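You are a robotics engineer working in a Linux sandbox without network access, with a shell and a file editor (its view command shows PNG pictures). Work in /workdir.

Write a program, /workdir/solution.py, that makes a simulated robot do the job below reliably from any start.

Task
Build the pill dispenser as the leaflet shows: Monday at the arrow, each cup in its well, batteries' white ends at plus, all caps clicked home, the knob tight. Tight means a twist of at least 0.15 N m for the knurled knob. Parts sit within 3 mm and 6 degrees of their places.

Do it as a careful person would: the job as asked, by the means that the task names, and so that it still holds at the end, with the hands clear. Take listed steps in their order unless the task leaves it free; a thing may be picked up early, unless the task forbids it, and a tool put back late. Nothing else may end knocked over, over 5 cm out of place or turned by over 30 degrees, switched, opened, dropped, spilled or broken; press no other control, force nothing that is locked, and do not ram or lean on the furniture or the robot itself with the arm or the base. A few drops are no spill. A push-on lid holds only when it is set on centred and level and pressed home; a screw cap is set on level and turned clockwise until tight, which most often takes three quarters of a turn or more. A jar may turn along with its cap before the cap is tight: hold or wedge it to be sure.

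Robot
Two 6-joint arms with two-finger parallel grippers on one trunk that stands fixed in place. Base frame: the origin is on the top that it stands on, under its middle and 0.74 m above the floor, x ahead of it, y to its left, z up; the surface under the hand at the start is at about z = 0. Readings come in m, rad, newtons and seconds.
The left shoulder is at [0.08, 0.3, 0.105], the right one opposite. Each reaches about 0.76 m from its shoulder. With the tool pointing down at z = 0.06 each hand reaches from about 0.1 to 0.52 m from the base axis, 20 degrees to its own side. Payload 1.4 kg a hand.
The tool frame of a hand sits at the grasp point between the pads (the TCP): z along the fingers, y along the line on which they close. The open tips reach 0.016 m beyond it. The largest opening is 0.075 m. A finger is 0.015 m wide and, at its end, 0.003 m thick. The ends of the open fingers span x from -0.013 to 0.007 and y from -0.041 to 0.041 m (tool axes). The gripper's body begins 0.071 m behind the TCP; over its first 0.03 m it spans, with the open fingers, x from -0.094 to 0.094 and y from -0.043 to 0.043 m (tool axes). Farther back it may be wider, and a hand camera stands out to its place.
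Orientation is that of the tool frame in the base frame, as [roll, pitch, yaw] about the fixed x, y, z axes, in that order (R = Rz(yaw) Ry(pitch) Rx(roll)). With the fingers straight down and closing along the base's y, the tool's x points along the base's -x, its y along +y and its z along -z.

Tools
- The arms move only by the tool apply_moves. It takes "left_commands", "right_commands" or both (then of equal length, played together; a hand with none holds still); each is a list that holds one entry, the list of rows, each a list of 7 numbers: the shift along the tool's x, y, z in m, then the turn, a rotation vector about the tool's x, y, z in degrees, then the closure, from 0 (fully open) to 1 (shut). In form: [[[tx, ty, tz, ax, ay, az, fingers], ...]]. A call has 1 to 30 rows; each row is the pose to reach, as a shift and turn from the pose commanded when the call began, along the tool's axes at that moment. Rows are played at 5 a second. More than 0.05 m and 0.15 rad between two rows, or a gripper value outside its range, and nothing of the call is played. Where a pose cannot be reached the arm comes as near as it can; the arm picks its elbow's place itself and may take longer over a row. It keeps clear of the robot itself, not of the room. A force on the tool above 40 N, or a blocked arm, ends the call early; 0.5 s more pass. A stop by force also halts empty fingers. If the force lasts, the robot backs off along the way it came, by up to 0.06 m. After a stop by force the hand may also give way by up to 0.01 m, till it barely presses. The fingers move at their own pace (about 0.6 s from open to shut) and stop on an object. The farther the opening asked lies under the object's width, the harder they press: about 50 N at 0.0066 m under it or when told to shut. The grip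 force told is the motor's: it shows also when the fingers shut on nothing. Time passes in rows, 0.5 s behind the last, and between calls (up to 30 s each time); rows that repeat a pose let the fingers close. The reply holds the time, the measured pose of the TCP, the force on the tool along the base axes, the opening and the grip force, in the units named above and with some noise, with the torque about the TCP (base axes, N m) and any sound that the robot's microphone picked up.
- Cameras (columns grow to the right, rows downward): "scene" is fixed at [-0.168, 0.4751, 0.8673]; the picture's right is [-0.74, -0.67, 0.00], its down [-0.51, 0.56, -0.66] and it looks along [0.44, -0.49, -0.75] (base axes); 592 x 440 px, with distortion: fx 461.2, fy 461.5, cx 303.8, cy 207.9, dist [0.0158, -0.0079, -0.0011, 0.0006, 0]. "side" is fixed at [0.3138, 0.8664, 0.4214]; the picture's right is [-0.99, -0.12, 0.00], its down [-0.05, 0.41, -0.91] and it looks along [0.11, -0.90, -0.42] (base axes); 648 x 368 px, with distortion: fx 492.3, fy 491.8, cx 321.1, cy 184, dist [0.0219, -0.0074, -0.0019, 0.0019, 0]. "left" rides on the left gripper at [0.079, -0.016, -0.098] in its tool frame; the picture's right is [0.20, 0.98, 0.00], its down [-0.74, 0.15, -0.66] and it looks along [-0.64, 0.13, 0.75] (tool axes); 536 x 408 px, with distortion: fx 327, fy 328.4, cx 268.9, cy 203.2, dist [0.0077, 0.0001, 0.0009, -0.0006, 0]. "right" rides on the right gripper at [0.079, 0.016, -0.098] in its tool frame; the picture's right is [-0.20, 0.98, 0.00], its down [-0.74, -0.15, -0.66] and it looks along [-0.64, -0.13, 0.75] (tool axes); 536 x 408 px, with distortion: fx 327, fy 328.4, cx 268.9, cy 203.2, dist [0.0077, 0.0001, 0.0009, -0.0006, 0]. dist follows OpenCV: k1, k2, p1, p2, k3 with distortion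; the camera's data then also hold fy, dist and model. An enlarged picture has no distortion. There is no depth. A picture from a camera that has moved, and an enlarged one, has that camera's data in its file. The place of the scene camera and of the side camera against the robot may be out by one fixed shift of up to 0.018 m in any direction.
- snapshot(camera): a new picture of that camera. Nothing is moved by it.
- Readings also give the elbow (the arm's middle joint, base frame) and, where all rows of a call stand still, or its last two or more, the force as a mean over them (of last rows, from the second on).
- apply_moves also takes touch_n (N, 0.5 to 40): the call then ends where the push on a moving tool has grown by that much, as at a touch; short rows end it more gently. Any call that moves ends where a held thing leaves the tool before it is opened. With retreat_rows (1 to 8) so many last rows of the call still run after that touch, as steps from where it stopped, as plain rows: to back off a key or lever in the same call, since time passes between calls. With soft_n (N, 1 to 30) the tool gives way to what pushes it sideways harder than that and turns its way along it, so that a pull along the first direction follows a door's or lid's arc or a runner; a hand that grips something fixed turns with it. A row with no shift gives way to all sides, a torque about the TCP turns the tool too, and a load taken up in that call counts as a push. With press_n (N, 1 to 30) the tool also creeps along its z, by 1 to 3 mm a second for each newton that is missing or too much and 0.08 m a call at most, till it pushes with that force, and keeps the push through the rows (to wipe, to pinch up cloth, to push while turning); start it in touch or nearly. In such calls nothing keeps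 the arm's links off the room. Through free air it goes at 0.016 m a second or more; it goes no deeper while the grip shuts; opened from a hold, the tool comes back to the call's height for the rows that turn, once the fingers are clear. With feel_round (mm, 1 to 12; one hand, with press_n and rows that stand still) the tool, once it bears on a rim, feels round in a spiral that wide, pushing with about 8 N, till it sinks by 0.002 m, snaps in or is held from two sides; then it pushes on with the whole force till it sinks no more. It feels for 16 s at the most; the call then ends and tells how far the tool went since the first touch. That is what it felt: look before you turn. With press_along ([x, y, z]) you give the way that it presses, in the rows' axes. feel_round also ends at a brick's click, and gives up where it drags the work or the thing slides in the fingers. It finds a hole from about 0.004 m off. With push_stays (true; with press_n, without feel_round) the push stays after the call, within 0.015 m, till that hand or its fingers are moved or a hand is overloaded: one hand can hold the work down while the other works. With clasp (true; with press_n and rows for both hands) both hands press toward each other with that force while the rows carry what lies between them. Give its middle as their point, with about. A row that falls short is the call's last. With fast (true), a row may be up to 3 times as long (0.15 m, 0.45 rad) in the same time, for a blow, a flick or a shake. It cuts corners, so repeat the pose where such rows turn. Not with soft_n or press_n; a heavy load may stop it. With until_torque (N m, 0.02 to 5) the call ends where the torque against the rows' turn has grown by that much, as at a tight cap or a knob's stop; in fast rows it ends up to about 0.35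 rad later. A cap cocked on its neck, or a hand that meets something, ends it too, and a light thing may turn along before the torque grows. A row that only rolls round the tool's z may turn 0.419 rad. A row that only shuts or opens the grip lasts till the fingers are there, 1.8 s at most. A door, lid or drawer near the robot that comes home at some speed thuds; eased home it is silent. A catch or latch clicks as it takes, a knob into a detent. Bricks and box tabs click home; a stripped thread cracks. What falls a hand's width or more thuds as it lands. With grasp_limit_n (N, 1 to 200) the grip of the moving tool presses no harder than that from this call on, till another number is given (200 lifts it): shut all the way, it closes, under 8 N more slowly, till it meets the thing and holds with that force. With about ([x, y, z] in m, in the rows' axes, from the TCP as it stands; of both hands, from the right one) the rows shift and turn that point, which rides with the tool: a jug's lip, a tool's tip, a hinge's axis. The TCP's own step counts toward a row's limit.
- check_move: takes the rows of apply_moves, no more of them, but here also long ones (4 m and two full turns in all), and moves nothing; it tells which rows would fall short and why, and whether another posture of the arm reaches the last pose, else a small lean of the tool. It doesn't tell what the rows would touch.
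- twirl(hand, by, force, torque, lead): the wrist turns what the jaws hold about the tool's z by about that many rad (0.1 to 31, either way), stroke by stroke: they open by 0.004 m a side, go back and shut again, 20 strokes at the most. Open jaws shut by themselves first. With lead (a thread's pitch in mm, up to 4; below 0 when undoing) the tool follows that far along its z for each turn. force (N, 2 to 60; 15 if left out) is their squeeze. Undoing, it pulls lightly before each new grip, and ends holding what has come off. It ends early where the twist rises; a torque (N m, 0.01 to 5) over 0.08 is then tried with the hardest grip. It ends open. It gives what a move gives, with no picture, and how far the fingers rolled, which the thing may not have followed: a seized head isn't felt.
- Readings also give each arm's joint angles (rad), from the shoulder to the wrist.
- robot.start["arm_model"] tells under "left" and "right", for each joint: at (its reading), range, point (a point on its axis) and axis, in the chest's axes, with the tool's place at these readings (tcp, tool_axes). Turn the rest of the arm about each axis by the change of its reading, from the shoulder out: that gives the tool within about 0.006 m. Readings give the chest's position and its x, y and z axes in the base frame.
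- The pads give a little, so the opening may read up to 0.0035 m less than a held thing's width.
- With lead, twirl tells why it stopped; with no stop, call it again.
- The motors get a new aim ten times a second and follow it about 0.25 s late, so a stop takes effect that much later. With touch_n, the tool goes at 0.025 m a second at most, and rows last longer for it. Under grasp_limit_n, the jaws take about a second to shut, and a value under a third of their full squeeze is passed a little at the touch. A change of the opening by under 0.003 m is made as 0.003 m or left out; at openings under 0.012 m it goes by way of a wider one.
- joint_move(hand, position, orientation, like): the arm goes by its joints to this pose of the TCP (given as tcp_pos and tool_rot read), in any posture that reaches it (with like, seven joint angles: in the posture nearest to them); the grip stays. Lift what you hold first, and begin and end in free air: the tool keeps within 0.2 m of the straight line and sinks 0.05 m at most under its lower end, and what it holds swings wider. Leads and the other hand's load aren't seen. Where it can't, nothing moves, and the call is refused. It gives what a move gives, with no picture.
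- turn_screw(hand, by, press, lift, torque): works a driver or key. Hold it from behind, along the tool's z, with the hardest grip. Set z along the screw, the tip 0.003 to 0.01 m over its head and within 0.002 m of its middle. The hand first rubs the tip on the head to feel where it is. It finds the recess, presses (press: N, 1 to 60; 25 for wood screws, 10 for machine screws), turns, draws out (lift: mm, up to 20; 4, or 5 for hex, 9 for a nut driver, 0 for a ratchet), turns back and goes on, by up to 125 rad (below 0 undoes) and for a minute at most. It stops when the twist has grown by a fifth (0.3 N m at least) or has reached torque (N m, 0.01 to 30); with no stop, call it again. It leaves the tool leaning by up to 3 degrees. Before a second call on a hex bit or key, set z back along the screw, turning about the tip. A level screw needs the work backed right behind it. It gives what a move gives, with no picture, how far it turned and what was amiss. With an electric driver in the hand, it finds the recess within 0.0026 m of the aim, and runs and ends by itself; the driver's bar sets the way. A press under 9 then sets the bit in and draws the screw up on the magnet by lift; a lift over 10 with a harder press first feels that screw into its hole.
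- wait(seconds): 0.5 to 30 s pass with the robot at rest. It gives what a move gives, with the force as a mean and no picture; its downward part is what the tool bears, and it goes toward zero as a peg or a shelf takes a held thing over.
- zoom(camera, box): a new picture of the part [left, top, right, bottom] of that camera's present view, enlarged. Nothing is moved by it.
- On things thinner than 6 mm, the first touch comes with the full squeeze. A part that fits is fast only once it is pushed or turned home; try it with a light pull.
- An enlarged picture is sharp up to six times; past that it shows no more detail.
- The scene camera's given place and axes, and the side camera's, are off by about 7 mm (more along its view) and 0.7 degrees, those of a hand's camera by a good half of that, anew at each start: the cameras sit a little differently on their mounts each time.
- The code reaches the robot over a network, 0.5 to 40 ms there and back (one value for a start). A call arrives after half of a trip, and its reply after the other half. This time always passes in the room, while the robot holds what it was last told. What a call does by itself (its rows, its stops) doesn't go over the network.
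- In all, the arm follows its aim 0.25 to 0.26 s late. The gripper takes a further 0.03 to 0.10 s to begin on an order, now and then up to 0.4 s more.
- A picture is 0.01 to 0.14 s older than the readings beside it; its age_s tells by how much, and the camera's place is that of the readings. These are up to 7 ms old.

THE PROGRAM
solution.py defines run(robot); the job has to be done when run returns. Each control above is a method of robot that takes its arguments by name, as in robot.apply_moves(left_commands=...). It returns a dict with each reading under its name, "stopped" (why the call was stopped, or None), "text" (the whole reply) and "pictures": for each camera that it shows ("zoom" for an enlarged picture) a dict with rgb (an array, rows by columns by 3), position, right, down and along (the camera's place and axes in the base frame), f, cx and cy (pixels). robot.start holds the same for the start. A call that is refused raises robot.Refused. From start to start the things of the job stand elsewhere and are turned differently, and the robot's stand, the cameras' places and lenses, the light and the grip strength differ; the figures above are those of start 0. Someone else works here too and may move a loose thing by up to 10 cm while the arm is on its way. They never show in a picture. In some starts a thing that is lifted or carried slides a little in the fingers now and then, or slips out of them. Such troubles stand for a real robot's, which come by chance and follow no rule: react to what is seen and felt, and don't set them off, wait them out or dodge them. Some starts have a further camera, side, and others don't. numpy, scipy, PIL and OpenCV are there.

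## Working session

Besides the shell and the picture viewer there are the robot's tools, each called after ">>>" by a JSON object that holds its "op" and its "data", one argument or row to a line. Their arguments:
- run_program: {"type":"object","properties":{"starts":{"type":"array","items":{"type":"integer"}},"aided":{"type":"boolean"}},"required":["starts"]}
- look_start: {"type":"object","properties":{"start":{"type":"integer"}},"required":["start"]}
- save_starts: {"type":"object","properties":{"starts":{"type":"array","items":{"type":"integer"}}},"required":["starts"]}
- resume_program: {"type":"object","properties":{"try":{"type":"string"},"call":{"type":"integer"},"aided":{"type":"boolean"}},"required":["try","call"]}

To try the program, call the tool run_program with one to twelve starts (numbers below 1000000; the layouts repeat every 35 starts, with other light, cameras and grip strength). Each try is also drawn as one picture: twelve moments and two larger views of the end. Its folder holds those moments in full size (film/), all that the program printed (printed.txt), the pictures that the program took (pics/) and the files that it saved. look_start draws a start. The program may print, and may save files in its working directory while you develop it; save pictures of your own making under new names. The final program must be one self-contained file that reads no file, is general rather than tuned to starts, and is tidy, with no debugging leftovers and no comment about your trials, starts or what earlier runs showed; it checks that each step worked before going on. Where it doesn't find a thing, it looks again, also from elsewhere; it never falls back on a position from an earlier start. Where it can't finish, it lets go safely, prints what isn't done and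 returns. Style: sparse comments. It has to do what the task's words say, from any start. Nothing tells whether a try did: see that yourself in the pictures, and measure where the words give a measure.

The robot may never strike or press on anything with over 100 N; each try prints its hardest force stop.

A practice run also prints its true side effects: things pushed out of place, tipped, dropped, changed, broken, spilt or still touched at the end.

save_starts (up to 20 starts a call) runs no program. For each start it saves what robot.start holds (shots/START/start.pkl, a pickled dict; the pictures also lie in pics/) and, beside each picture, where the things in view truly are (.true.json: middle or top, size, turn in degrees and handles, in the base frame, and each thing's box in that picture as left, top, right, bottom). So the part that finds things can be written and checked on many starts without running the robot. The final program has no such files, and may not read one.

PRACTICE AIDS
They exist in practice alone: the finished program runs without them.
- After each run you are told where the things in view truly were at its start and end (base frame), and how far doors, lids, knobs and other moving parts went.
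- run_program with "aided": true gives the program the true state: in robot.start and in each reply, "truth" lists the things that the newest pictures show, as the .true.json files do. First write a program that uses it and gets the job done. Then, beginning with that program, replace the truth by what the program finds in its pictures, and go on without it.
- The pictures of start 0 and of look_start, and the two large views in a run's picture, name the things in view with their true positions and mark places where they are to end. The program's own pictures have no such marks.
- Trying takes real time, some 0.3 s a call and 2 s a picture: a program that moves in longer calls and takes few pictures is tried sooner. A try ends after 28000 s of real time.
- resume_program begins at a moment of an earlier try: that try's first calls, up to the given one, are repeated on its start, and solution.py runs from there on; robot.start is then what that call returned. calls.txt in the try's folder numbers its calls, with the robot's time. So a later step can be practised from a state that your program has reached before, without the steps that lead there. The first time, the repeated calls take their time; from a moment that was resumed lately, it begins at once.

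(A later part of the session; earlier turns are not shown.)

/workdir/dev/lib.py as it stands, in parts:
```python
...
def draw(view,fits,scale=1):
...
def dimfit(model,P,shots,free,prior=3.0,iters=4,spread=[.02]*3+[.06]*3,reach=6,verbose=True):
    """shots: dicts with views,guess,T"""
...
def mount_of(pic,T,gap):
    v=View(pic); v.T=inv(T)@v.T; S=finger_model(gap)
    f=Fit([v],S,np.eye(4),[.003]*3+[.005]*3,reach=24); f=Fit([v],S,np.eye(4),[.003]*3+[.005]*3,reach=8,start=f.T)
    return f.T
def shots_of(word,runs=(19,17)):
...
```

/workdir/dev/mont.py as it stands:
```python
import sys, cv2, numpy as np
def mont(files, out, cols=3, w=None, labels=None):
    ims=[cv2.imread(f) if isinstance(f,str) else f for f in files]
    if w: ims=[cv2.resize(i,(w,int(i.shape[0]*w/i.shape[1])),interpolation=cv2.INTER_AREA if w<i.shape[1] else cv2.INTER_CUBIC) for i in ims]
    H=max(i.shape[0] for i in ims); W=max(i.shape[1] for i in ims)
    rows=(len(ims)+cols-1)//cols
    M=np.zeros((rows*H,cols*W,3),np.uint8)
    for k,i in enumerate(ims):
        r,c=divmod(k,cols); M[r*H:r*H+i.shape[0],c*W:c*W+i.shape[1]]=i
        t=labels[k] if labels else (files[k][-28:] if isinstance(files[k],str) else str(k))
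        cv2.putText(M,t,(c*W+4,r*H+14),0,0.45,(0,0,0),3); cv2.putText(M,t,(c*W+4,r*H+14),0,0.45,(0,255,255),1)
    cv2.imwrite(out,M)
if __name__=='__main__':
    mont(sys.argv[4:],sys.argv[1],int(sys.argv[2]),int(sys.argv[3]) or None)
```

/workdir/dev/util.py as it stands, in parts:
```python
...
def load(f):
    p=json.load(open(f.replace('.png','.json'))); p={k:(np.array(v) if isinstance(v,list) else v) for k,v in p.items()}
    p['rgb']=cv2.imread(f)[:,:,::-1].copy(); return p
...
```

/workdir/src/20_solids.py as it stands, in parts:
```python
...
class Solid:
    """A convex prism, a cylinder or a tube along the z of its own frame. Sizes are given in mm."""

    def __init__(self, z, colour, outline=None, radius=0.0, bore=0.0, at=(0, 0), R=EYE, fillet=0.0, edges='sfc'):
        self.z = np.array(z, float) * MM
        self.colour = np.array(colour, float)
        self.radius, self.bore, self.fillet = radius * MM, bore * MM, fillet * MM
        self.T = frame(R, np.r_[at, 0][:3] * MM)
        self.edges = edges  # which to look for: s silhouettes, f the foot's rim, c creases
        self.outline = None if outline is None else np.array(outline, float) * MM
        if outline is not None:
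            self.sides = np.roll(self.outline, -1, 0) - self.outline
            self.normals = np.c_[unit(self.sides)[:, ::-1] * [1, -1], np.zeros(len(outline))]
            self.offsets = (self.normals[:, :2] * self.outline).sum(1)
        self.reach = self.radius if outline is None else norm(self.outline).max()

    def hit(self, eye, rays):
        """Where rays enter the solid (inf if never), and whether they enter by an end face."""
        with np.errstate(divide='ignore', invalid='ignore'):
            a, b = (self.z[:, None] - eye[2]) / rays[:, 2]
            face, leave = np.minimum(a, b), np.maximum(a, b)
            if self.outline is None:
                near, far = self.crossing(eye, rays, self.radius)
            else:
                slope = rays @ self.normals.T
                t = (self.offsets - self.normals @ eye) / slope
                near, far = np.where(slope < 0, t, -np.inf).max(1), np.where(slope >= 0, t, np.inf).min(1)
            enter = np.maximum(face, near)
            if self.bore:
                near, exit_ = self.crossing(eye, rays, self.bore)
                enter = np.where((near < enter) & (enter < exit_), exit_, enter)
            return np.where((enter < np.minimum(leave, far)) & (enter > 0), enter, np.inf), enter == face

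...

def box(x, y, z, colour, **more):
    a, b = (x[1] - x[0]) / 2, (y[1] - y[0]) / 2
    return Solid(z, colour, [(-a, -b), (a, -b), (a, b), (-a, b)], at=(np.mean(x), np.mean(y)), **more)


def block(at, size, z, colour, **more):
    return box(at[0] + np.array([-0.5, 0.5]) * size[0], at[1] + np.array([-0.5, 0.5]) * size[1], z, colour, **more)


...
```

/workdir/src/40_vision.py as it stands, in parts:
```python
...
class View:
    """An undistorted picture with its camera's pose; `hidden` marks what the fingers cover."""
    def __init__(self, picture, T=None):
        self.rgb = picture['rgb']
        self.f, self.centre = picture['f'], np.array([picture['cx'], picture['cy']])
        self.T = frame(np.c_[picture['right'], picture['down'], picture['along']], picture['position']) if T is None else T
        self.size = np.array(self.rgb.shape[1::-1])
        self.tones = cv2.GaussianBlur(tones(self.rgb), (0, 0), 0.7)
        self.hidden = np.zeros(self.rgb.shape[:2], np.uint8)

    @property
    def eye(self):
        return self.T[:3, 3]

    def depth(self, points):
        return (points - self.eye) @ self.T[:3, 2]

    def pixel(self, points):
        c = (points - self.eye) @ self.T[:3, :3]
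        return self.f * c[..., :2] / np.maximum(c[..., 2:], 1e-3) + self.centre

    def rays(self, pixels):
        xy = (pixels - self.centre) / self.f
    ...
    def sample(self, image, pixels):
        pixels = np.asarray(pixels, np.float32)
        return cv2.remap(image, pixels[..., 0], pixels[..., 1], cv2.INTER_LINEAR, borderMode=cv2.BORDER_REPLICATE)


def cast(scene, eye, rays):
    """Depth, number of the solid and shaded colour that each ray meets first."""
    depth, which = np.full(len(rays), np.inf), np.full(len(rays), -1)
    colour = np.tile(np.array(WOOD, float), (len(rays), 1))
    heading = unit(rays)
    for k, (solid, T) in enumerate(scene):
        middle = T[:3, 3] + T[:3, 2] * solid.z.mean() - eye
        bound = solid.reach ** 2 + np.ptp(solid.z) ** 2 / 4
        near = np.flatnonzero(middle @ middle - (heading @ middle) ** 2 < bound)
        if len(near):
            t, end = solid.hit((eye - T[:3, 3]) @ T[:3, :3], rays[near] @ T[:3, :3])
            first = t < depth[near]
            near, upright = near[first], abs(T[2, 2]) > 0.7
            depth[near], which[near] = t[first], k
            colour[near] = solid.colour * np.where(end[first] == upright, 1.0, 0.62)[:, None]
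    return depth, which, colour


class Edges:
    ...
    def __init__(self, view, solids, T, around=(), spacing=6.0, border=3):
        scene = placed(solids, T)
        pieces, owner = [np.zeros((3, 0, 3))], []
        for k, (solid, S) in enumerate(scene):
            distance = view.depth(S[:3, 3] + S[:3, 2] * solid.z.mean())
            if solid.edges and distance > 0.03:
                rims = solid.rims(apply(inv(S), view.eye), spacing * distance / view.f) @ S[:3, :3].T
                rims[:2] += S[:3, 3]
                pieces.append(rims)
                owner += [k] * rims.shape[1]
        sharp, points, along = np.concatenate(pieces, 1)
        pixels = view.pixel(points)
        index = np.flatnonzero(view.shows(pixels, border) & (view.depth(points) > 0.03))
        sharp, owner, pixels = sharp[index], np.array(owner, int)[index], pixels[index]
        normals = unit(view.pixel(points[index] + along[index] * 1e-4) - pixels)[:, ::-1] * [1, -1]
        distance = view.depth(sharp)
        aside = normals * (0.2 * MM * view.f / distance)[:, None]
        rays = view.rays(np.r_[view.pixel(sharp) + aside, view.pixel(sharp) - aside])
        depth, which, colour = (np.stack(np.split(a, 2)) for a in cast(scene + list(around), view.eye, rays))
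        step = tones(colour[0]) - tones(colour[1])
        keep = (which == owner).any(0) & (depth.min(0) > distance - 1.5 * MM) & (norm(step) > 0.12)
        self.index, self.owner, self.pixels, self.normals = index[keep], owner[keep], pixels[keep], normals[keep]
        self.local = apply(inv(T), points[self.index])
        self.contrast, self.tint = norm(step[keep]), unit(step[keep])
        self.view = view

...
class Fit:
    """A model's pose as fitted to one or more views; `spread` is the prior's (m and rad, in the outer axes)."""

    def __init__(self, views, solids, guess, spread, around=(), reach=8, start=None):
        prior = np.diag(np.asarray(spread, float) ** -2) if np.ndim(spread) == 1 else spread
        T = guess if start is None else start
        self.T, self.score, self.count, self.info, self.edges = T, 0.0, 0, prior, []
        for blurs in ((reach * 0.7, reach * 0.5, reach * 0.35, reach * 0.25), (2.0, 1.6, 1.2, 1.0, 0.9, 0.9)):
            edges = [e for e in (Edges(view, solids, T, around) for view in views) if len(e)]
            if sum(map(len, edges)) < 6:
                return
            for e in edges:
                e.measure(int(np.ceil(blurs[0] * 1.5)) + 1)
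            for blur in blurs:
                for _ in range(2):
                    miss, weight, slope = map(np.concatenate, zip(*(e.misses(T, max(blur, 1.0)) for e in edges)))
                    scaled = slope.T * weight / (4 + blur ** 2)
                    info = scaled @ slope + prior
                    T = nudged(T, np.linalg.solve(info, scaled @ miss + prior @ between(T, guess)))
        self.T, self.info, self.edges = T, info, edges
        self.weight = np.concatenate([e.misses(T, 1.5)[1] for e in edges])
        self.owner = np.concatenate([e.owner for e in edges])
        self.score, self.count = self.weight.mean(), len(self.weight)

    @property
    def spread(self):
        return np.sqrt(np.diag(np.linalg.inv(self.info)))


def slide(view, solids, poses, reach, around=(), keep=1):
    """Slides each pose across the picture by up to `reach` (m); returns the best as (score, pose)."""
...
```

>>> {"op": "run_program", "data": {
  "starts": [12]
}}

```text
start 12: the program ran to its end; ended at 150 s after 73 calls; force stops 0; side effects: none; picture: runs/009_start12/film.png
truly, at the start (base frame, m): dispenser base middle [0.36, 0.12, 0.05], turned -90.0 degrees; monday dose cup middle [0.257, -0.16, 0.016], turned 179.0 degrees; tuesday dose cup middle [0.189, -0.035, 0.016], turned 132.0 degrees; wednesday dose cup middle [0.095, -0.056, 0.016], turned 127.0 degrees; thursday dose cup middle [0.356, -0.078, 0.016], turned -105.0 degrees; friday dose cup middle [0.302, -0.1, 0.016], turned -92.0 degrees; saturday dose cup middle [0.313, -0.162, 0.016], turned -101.0 degrees; sunday dose cup middle [0.319, -0.011, 0.016], turned -120.0 degrees; cup wheel middle [0.393, 0.354, 0.015], turned -173.0 degrees; dispenser cover middle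 [0.467, -0.248, 0.029], turned -21.0 degrees; cover washer middle [0.444, -0.064, 0.013], turned -88.0 degrees; dispenser battery middle [0.253, -0.04, 0.007], turned 56.0 degrees; dispenser battery middle [0.298, 0.535, 0.007], turned 42.0 degrees; battery hatch middle [0.125, 0.503, 0.011], turned 22.0 degrees; alarm lens middle [0.156, 0.392, 0.012], turned 89.0 degrees; window lid middle [0.134, 0.184, 0.012], turned 52.0 degrees
truly, at the end (base frame, m): dispenser base middle [0.36, 0.12, 0.05], turned -90.0 degrees; monday dose cup middle [0.257, -0.16, 0.016], turned 179.0 degrees; tuesday dose cup middle [0.189, -0.035, 0.016], turned 132.0 degrees; wednesday dose cup middle [0.095, -0.056, 0.016], turned 127.0 degrees; thursday dose cup middle [0.356, -0.078, 0.016], turned -105.0 degrees; friday dose cup middle [0.302, -0.1, 0.016], turned -92.0 degrees; saturday dose cup middle [0.313, -0.162, 0.016], turned -101.0 degrees; sunday dose cup middle [0.319, -0.011, 0.016], turned -120.0 degrees; cup wheel middle [0.393, 0.354, 0.015], turned -173.0 degrees; dispenser cover middle [0.467, -0.248, 0.029], turned -21.0 degrees; cover washer middle [0.444, -0.064, 0.013], turned -88.0 degrees; dispenser battery middle [0.253, -0.04, 0.007], turned 56.0 degrees; dispenser battery middle [0.298, 0.535, 0.007], turned 42.0 degrees; battery hatch middle [0.125, 0.503, 0.011], turned 22.0 degrees; alarm lens middle [0.156, 0.392, 0.012], turned 89.0 degrees; window lid middle [0.134, 0.184, 0.012], turned 52.0 degrees
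descent jit0 mean [-0.35 -0.66 -1.2 ] std [0.32 0.18 0.49]
descent jit1 mean [ 0.02 -0.8   0.68] std [0.48 0.5  1.32]
all+ 20 fast jit0 mean [2.62 0.01 3.47] std [0.65 0.38 0.75]
all+ 20 fast jit1 mean [3.26 0.01 4.09] std [0.64 0.37 0.61]
all+ 20 slow jit0 mean [2.09 0.01 2.66] std [0.55 0.26 0.37]
all+ 20 slow jit1 mean [ 2.5  -0.17  3.15] std [0.52 0.33 0.91]
dither2 jit0 mean [-0.05 -0.12 -0.42] std [0.34 0.33 0.51]
dither2 jit1 mean [ 0.01  0.19 -1.22] std [0.32 0.21 0.32]
dither1 jit0 mean [-0.03  0.25 -0.65] std [0.21 0.22 0.51]
dither1 jit1 mean [ 0.24  0.14 -0.92] std [0.41 0.3  0.47]
```

```bash
cd /workdir; cp -r src dev/src_old; cat > src/10_geom.py <<'E'
"""Builds the weekly pill dispenser in the order of its leaflet.

Every part has a small solid model. The hand cameras fit these models to the edges in their pictures, so that a held
part is steered against its seat as one camera sees both, whatever the error of the arm's own readings.
"""
import itertools
from functools import partial

import cv2
import numpy as np
from scipy.optimize import least_squares
from scipy.spatial.transform import Rotation

MM, DEG = 0.001, np.pi / 180
EYE = np.eye(3)
UP = np.array([0.0, 0.0, 1.0])


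class Trouble(Exception):
    """A step did not go as meant."""


# ---------------------------------------------------------------- geometry (on single poses or stacks of them)

def about_axis(axis, angle):
    R, i, j = np.zeros(np.shape(angle) + (3, 3)), (axis + 1) % 3, (axis + 2) % 3
    R[..., axis, axis] = 1
    R[..., i, i] = R[..., j, j] = np.cos(angle)
    R[..., j, i], R[..., i, j] = np.sin(angle), -np.sin(angle)
    return R


rx, ry, rz = (partial(about_axis, axis) for axis in range(3))


def vector(*parts):
    return np.stack(np.broadcast_arrays(*parts), -1).astype(float)


def frame(R=EYE, p=(0, 0, 0)):
    T = np.zeros(np.broadcast_shapes(np.shape(R)[:-2], np.shape(p)[:-1]) + (4, 4))
    T[..., :3, :3], T[..., :3, 3], T[..., 3, 3] = R, p, 1
    return T


def shift(x=0.0, y=0.0, z=0.0):
    return frame(EYE, vector(x, y, z))


def flat(x, y, yaw=0.0, z=0.0):
    return frame(rz(yaw), vector(x, y, z))


def inv(T):
    R = T[..., :3, :3].swapaxes(-1, -2)
    return frame(R, -(R @ T[..., :3, 3:])[..., 0])


def apply(T, points):
    stacked = T.ndim > 2 and np.ndim(points) > 1
    return points @ T[..., :3, :3].swapaxes(-1, -2) + (T[..., None, :3, 3] if stacked else T[..., :3, 3])


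def norm(v):
    return np.sqrt(np.square(v).sum(-1))


def unit(v):
    return v / np.maximum(norm(v), 1e-12)[..., None]


def wrap(angle, period=2 * np.pi):
    return (angle + period / 2) % period - period / 2


def yaw_of(T):
    return np.arctan2(T[..., 1, 0] - T[..., 0, 1], T[..., 0, 0] + T[..., 1, 1])


def lean_of(T):
    return np.arccos(np.clip(T[..., 2, 2], -1, 1))


def levelled(T, z=0.0):
    return flat(T[0, 3], T[1, 3], yaw_of(T), z)


def nudged(T, step):
    """T after a shift step[:3] and a turn step[3:] about its origin, both in the outer axes."""
    return frame(Rotation.from_rotvec(step[..., 3:]).as_matrix() @ T[..., :3, :3], T[..., :3, 3] + step[..., :3])


def between(A, B):
    """The step that nudges A onto B."""
    turn = Rotation.from_matrix(B[..., :3, :3] @ A[..., :3, :3].swapaxes(-1, -2)).as_rotvec()
    return np.concatenate([B[..., :3, 3] - A[..., :3, 3], turn], -1)


def leeway(T, pivot, mm, degrees):
    """The covariance of a pose T that may shift along, and turn about, the axes of `pivot` by so much."""
    R, lever = pivot[:3, :3], np.cross(EYE, pivot[:3, 3] - T[:3, 3])
    modes = np.block([[R, lever @ R], [0 * R, R]]) * np.r_[np.multiply(mm, MM), np.multiply(degrees, DEG)]
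    return modes @ modes.T


E
python3 - <<'E'
s=open('/workdir/src/20_solids.py').read()
s=s.replace('''    """A convex prism, a cylinder or a tube along the z of its own frame. Sizes are given in mm."""
''','''    """A convex prism, a cylinder or a tube along the z of its own frame, sized in mm. Without a colour it is clear."""
''')
s=s.replace("self.colour = np.array(colour, float)","self.colour = None if colour is None else np.array(colour, float)")
s=s.replace('''    def hit(self, eye, rays):
        """Where rays''','''    def distance(self, points):
        if self.outline is None:
            out = norm(points[..., :2])
            aside = np.maximum(out - self.radius, self.bore - out) if self.bore else out - self.radius
        else:
            aside = (points @ self.normals.T - self.offsets).max(-1)
        above = np.maximum(points[..., 2] - self.z[1], self.z[0] - points[..., 2])
        return np.where((aside > 0) & (above > 0), np.hypot(aside, above), np.maximum(aside, above))

    def hit(self, eye, rays):
        """Where rays''')
s=s.replace('''def box(x, y, z''','''class Dome(Solid):
    """The upper half of an ellipsoid that stands on z[0]."""

    def to_ball(self, eye):
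        scale = np.array([self.radius, self.radius, np.ptp(self.z)])
        return (eye - UP * self.z[0]) / scale, scale

    def hit(self, eye, rays):
        eye, scale = self.to_ball(eye)
        a, b = ((rays / scale) ** 2).sum(1), rays / scale @ eye
        with np.errstate(invalid='ignore'):
            enter = (-b - np.sqrt(b * b - a * (eye @ eye - 1))) / a
            return np.where(enter > 0, enter, np.inf), enter < 0

    def rims(self, eye, spacing):
        eye, scale = self.to_ball(eye)
        across = unit(np.cross(eye, [0.6, 0.8, 0.0]))
        a = np.arange(0, 2 * np.pi, spacing / self.radius)[:, None]
        out = np.cos(a) * across + np.sin(a) * np.cross(unit(eye), across)
        points = (eye / (eye @ eye) + out * np.sqrt(max(1 - 1 / (eye @ eye), 0))) * scale + UP * self.z[0]
        return np.stack([points, points, unit(np.cross(eye, out) * scale)])[:, points[:, 2] > self.z[0]]


def box(x, y, z''')
s=s.rstrip()+"\n\n\n"
open('/workdir/src/20_solids.py','w').write(s)
s=open('/workdir/src/40_vision.py').read()
s=s.replace("""        if len(near):
            t, end""","""        if len(near) and solid.colour is not None:
            t, end""")
s=s.replace("""        keep = (which == owner).any(0) & (depth.min(0) > distance - 1.5 * MM) & (norm(step) > 0.12)
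""","""        curve = np.sqrt(0.5 * MM * np.array([solid.radius for solid in solids]))[owner]
        free = depth > distance - 1.5 * MM - curve * (which == owner)
        keep = (which == owner).any(0) & free.all(0) & (norm(step) > 0.12)
""")
s=s.replace('''`spread` is the prior's (m and rad, in the outer axes)."""''','''`doubt` is the covariance of the guess."""''')
s=s.replace("""guess, spread, around=(), reach=8, start=None):
        prior = np.diag(np.asarray(spread, float) ** -2) if np.ndim(spread) == 1 else spread
""","""guess, doubt, around=(), reach=8, start=None):
        prior = np.linalg.inv(doubt)
""")
s=s.replace("""        self.T, self.score, self.count, self.info, self.edges = T, 0.0, 0, prior, []
""","""        self.T, self.score, self.count, self.doubt, self.edges = T, 0.0, 0, doubt, []
""")
s=s.replace("self.T, self.info, self.edges = T, info, edges","self.T, self.doubt, self.edges = T, np.linalg.inv(info), edges")
s=s.replace('''
    @property
    def spread(self):
        return np.sqrt(np.diag(np.linalg.inv(self.info)))
''','')
s=s.rstrip()+"\n\n\n"
open('/workdir/src/40_vision.py','w').write(s)
E
cat > dev/t.py <<'E'
exec(open('dev/lib.py').read())
shots=shots_of('hatch'); ims=[]
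for sh in shots[:10:2]:
    t=sh['thing']; v=sh['views'][0]; G=flat(t['centre'][0],t['centre'][1],(t['yaw']+90)*DEG); S=[block((0,0),(56.4,64),(0,20.5),(140,140,138),edges='sc',fillet=0.3)]
    r=slide(v,S,[G],0.03)[0]; f=Fit([v],S,r[1],np.diag([.01,.01,.008,.02,.02,.1])**2,reach=16)
    X,Y=np.meshgrid(np.arange(-36,36,.25)*MM,np.arange(36,-36,-.25)*MM)
    ims.append(v.sample(np.ascontiguousarray(v.rgb[:,:,::-1]),v.pixel(apply(f.T,vector(X,Y,0.0205)))))
mont(ims,'v/a.png',5)
E
python3 dev/t.py; ls runs/003_start24/pics runs/004_start24/pics runs/005_start24/pics | head -40; ls v | head -50
```

```text
runs/003_start24/pics:
000_left.json
000_left.png
000_right.json
000_right.png
000_scene.json
000_scene.png
000_side.json
000_side.png
001_zoom.json
001_zoom.png
002_zoom.json
002_zoom.png
003_zoom.json
003_zoom.png
004_zoom.json
004_zoom.png
005_zoom.json
005_zoom.png
006_zoom.json
006_zoom.png
007_zoom.json
007_zoom.png

runs/004_start24/pics:
000_left.json
000_left.png
000_right.json
000_right.png
000_scene.json
000_scene.png
000_side.json
000_side.png
005_right.json
005_right.png
006_zoom.json
006_zoom.png
008_right.json
008_right.png
009_zoom.json
a.png
m1.png
m2.png
m3.png
```

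View /workdir/v/a.png

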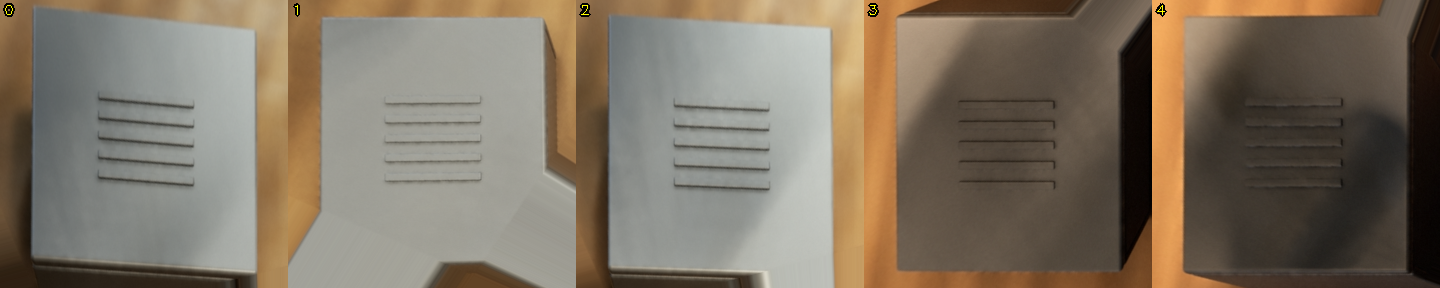

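```bash
cd /workdir; sed -i 's/f=Fit(\[v\],S,np.eye(4),\[.003\]\*3+\[.005\]\*3,reach=24); f=Fit(\[v\],S,np.eye(4),\[.003\]\*3+\[.005\]\*3,reach=8,start=f.T)/C=np.diag([.003]*3+[.005]*3)**2; f=Fit([v],S,np.eye(4),C,reach=24); f=Fit([v],S,np.eye(4),C,reach=8,start=f.T)/; s/f=Fit(sh\[.views.\],S,sh\[.guess.\],sp,/f=Fit(sh["views"],S,sh["guess"],np.diag(sp)**2,/' dev/lib.py
cat >> dev/lib.py <<'E'
def truth_of(s):
    out={}
    for cam in ('scene','side','left','right'):
        tr=json.load(open(f'/workdir/shots/{s}/pics/000_{cam}.true.json'))
        tr=tr if isinstance(tr,list) else tr.get('things',tr)
        for t in tr: out[(t['name'],tuple(t['centre']))]=t
    return list(out.values())
def start_of(s): return pickle.load(open(f'/workdir/shots/{s}/start.pkl','rb'))
E
cat > dev/t.py <<'E'
exec(open('dev/lib.py').read())
def model(P):
    a=P['lean']/100*1.0
    w,L=P['w'],P['L']
    out=[(0,0),(P['back'],0),(P['tx'],P['tz'])]
    return [Solid((-w,w),WHITE,out,R=rx(np.pi/2),edges='sf')]
P=dict(lean=0,w=210,L=297,back=190,tx=95,tz=281)
shots=[];S=model(P)
for s in range(35):
    d=start_of(s); b=[t for t in truth_of(s) if t['name']=='dispenser base'][0]['centre']
    v=View(d['pictures']['scene']); G=flat(0.52,b[1]+0.01)
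    r=slide(v,S,[G],0.1)[0]; sp=[.02,.02,.01,.01,.01,.02]
    f=Fit([v],S,r[1],np.diag(sp)**2,reach=10); shots.append(dict(views=[v],guess=r[1],T=f.T,spread=sp,s=s,b=b,r=r[0]))
P=dimfit(model,P,shots,['w','back','tx','tz'],prior=30,iters=8,reach=14)
for sh in shots: print(sh['s'],'%.2f %.2f'%(sh['r'],sh['fit'].score),sh['T'][:3,3].round(3),round(yaw_of(sh['T'])/DEG,1),sh['b'][:2],end=' | ' if sh['s']%2==0 else '\n')
mont([draw(sh['views'][0],[sh['fit']]) for sh in [shots[i] for i in (0,3,5,12,19,24)]],'v/a.png',3)
E
python3 dev/t.py
```

```text
0 score 0.295 min 0.21 maxstep 9.92
1 score 0.312 min 0.23 maxstep 12.83
2 score 0.354 min 0.22 maxstep 8.18
3 score 0.369 min 0.22 maxstep 3.78
4 score 0.379 min 0.21 maxstep 7.51
5 score 0.499 min 0.28 maxstep 3.73
6 score 0.512 min 0.30 maxstep 1.33
7 score 0.512 min 0.30 maxstep 0.30
w=213.22(0.5), back=190.18(2.1), tx=151.34(1.2), tz=266.89(1.0)
0 0.29 0.51 [ 0.509 -0.047 -0.01 ] -0.2 [0.36, -0.08] | 1 0.26 0.43 [ 0.536  0.138 -0.001] -0.8 [0.349, 0.111]
2 0.39 0.58 [ 0.535  0.147 -0.005] -0.3 [0.362, 0.113] | 3 0.20 0.39 [ 0.495 -0.368  0.001] -1.2 [0.342, -0.369]
4 0.28 0.51 [ 0.515  0.138 -0.005] 0.1 [0.36, 0.12] | 5 0.63 0.73 [ 0.54  -0.208  0.015] -0.5 [0.339, -0.184]
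6 0.20 0.43 [ 0.526 -0.063 -0.011] -0.7 [0.36, -0.072] | 7 0.31 0.53 [ 0.536  0.117 -0.007] 0.2 [0.357, 0.119]
8 0.29 0.45 [ 0.529  0.142 -0.007] 0.7 [0.36, 0.12] | 9 0.22 0.47 [ 0.523 -0.084 -0.005] 0.7 [0.36, -0.08]
10 0.26 0.51 [ 0.505  0.031 -0.01 ] -0.1 [0.361, 0.007] | 11 0.38 0.66 [ 0.503 -0.392 -0.011] -0.2 [0.36, -0.386]
12 0.30 0.57 [ 0.53   0.125 -0.   ] 1.2 [0.36, 0.12] | 13 0.30 0.56 [ 0.559 -0.077  0.007] -0.2 [0.36, -0.08]
14 0.23 0.46 [ 0.549 -0.165  0.007] 0.3 [0.36, -0.18] | 15 0.38 0.66 [ 0.496 -0.309 -0.001] 0.2 [0.322, -0.332]
16 0.24 0.51 [ 0.538  0.022 -0.007] 0.3 [0.367, 0.035] | 17 0.27 0.50 [ 0.529 -0.14  -0.008] -0.1 [0.36, -0.18]
18 0.26 0.52 [ 0.501 -0.149 -0.004] 0.8 [0.31, -0.13] | 19 0.27 0.45 [0.557 0.1   0.002] 0.2 [0.36, 0.12]
20 0.21 0.46 [ 0.532 -0.039  0.   ] 0.1 [0.371, -0.019] | 21 0.28 0.51 [ 0.517 -0.167 -0.004] -0.4 [0.337, -0.197]
22 0.27 0.50 [ 0.555 -0.067  0.014] -0.5 [0.36, -0.08] | 23 0.24 0.45 [ 0.525 -0.05  -0.006] 0.3 [0.368, -0.088]
24 0.41 0.68 [ 0.546 -0.17  -0.005] 0.1 [0.36, -0.18] | 25 0.32 0.48 [ 0.495  0.161 -0.016] 0.3 [0.36, 0.12]
26 0.41 0.63 [ 0.516 -0.164  0.018] 0.1 [0.36, -0.18] | 27 0.25 0.53 [0.548 0.038 0.002] 0.2 [0.342, 0.021]
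28 0.26 0.53 [ 0.536  0.156 -0.003] 0.2 [0.358, 0.116] | 29 0.23 0.38 [ 0.51  -0.065 -0.007] -0.7 [0.374, -0.081]
30 0.28 0.34 [ 0.534 -0.142 -0.01 ] -0.2 [0.36, -0.18] | 31 0.27 0.55 [ 0.546  0.037 -0.005] 0.3 [0.36, 0.018]
32 0.26 0.53 [ 0.529  0.037 -0.009] 0.2 [0.36, 0.02] | 33 0.22 0.30 [ 0.544 -0.232 -0.003] 0.4 [0.373, -0.272]
34 0.32 0.61 [ 0.532  0.077 -0.   ] -0.2 [0.366, 0.095] | 
```

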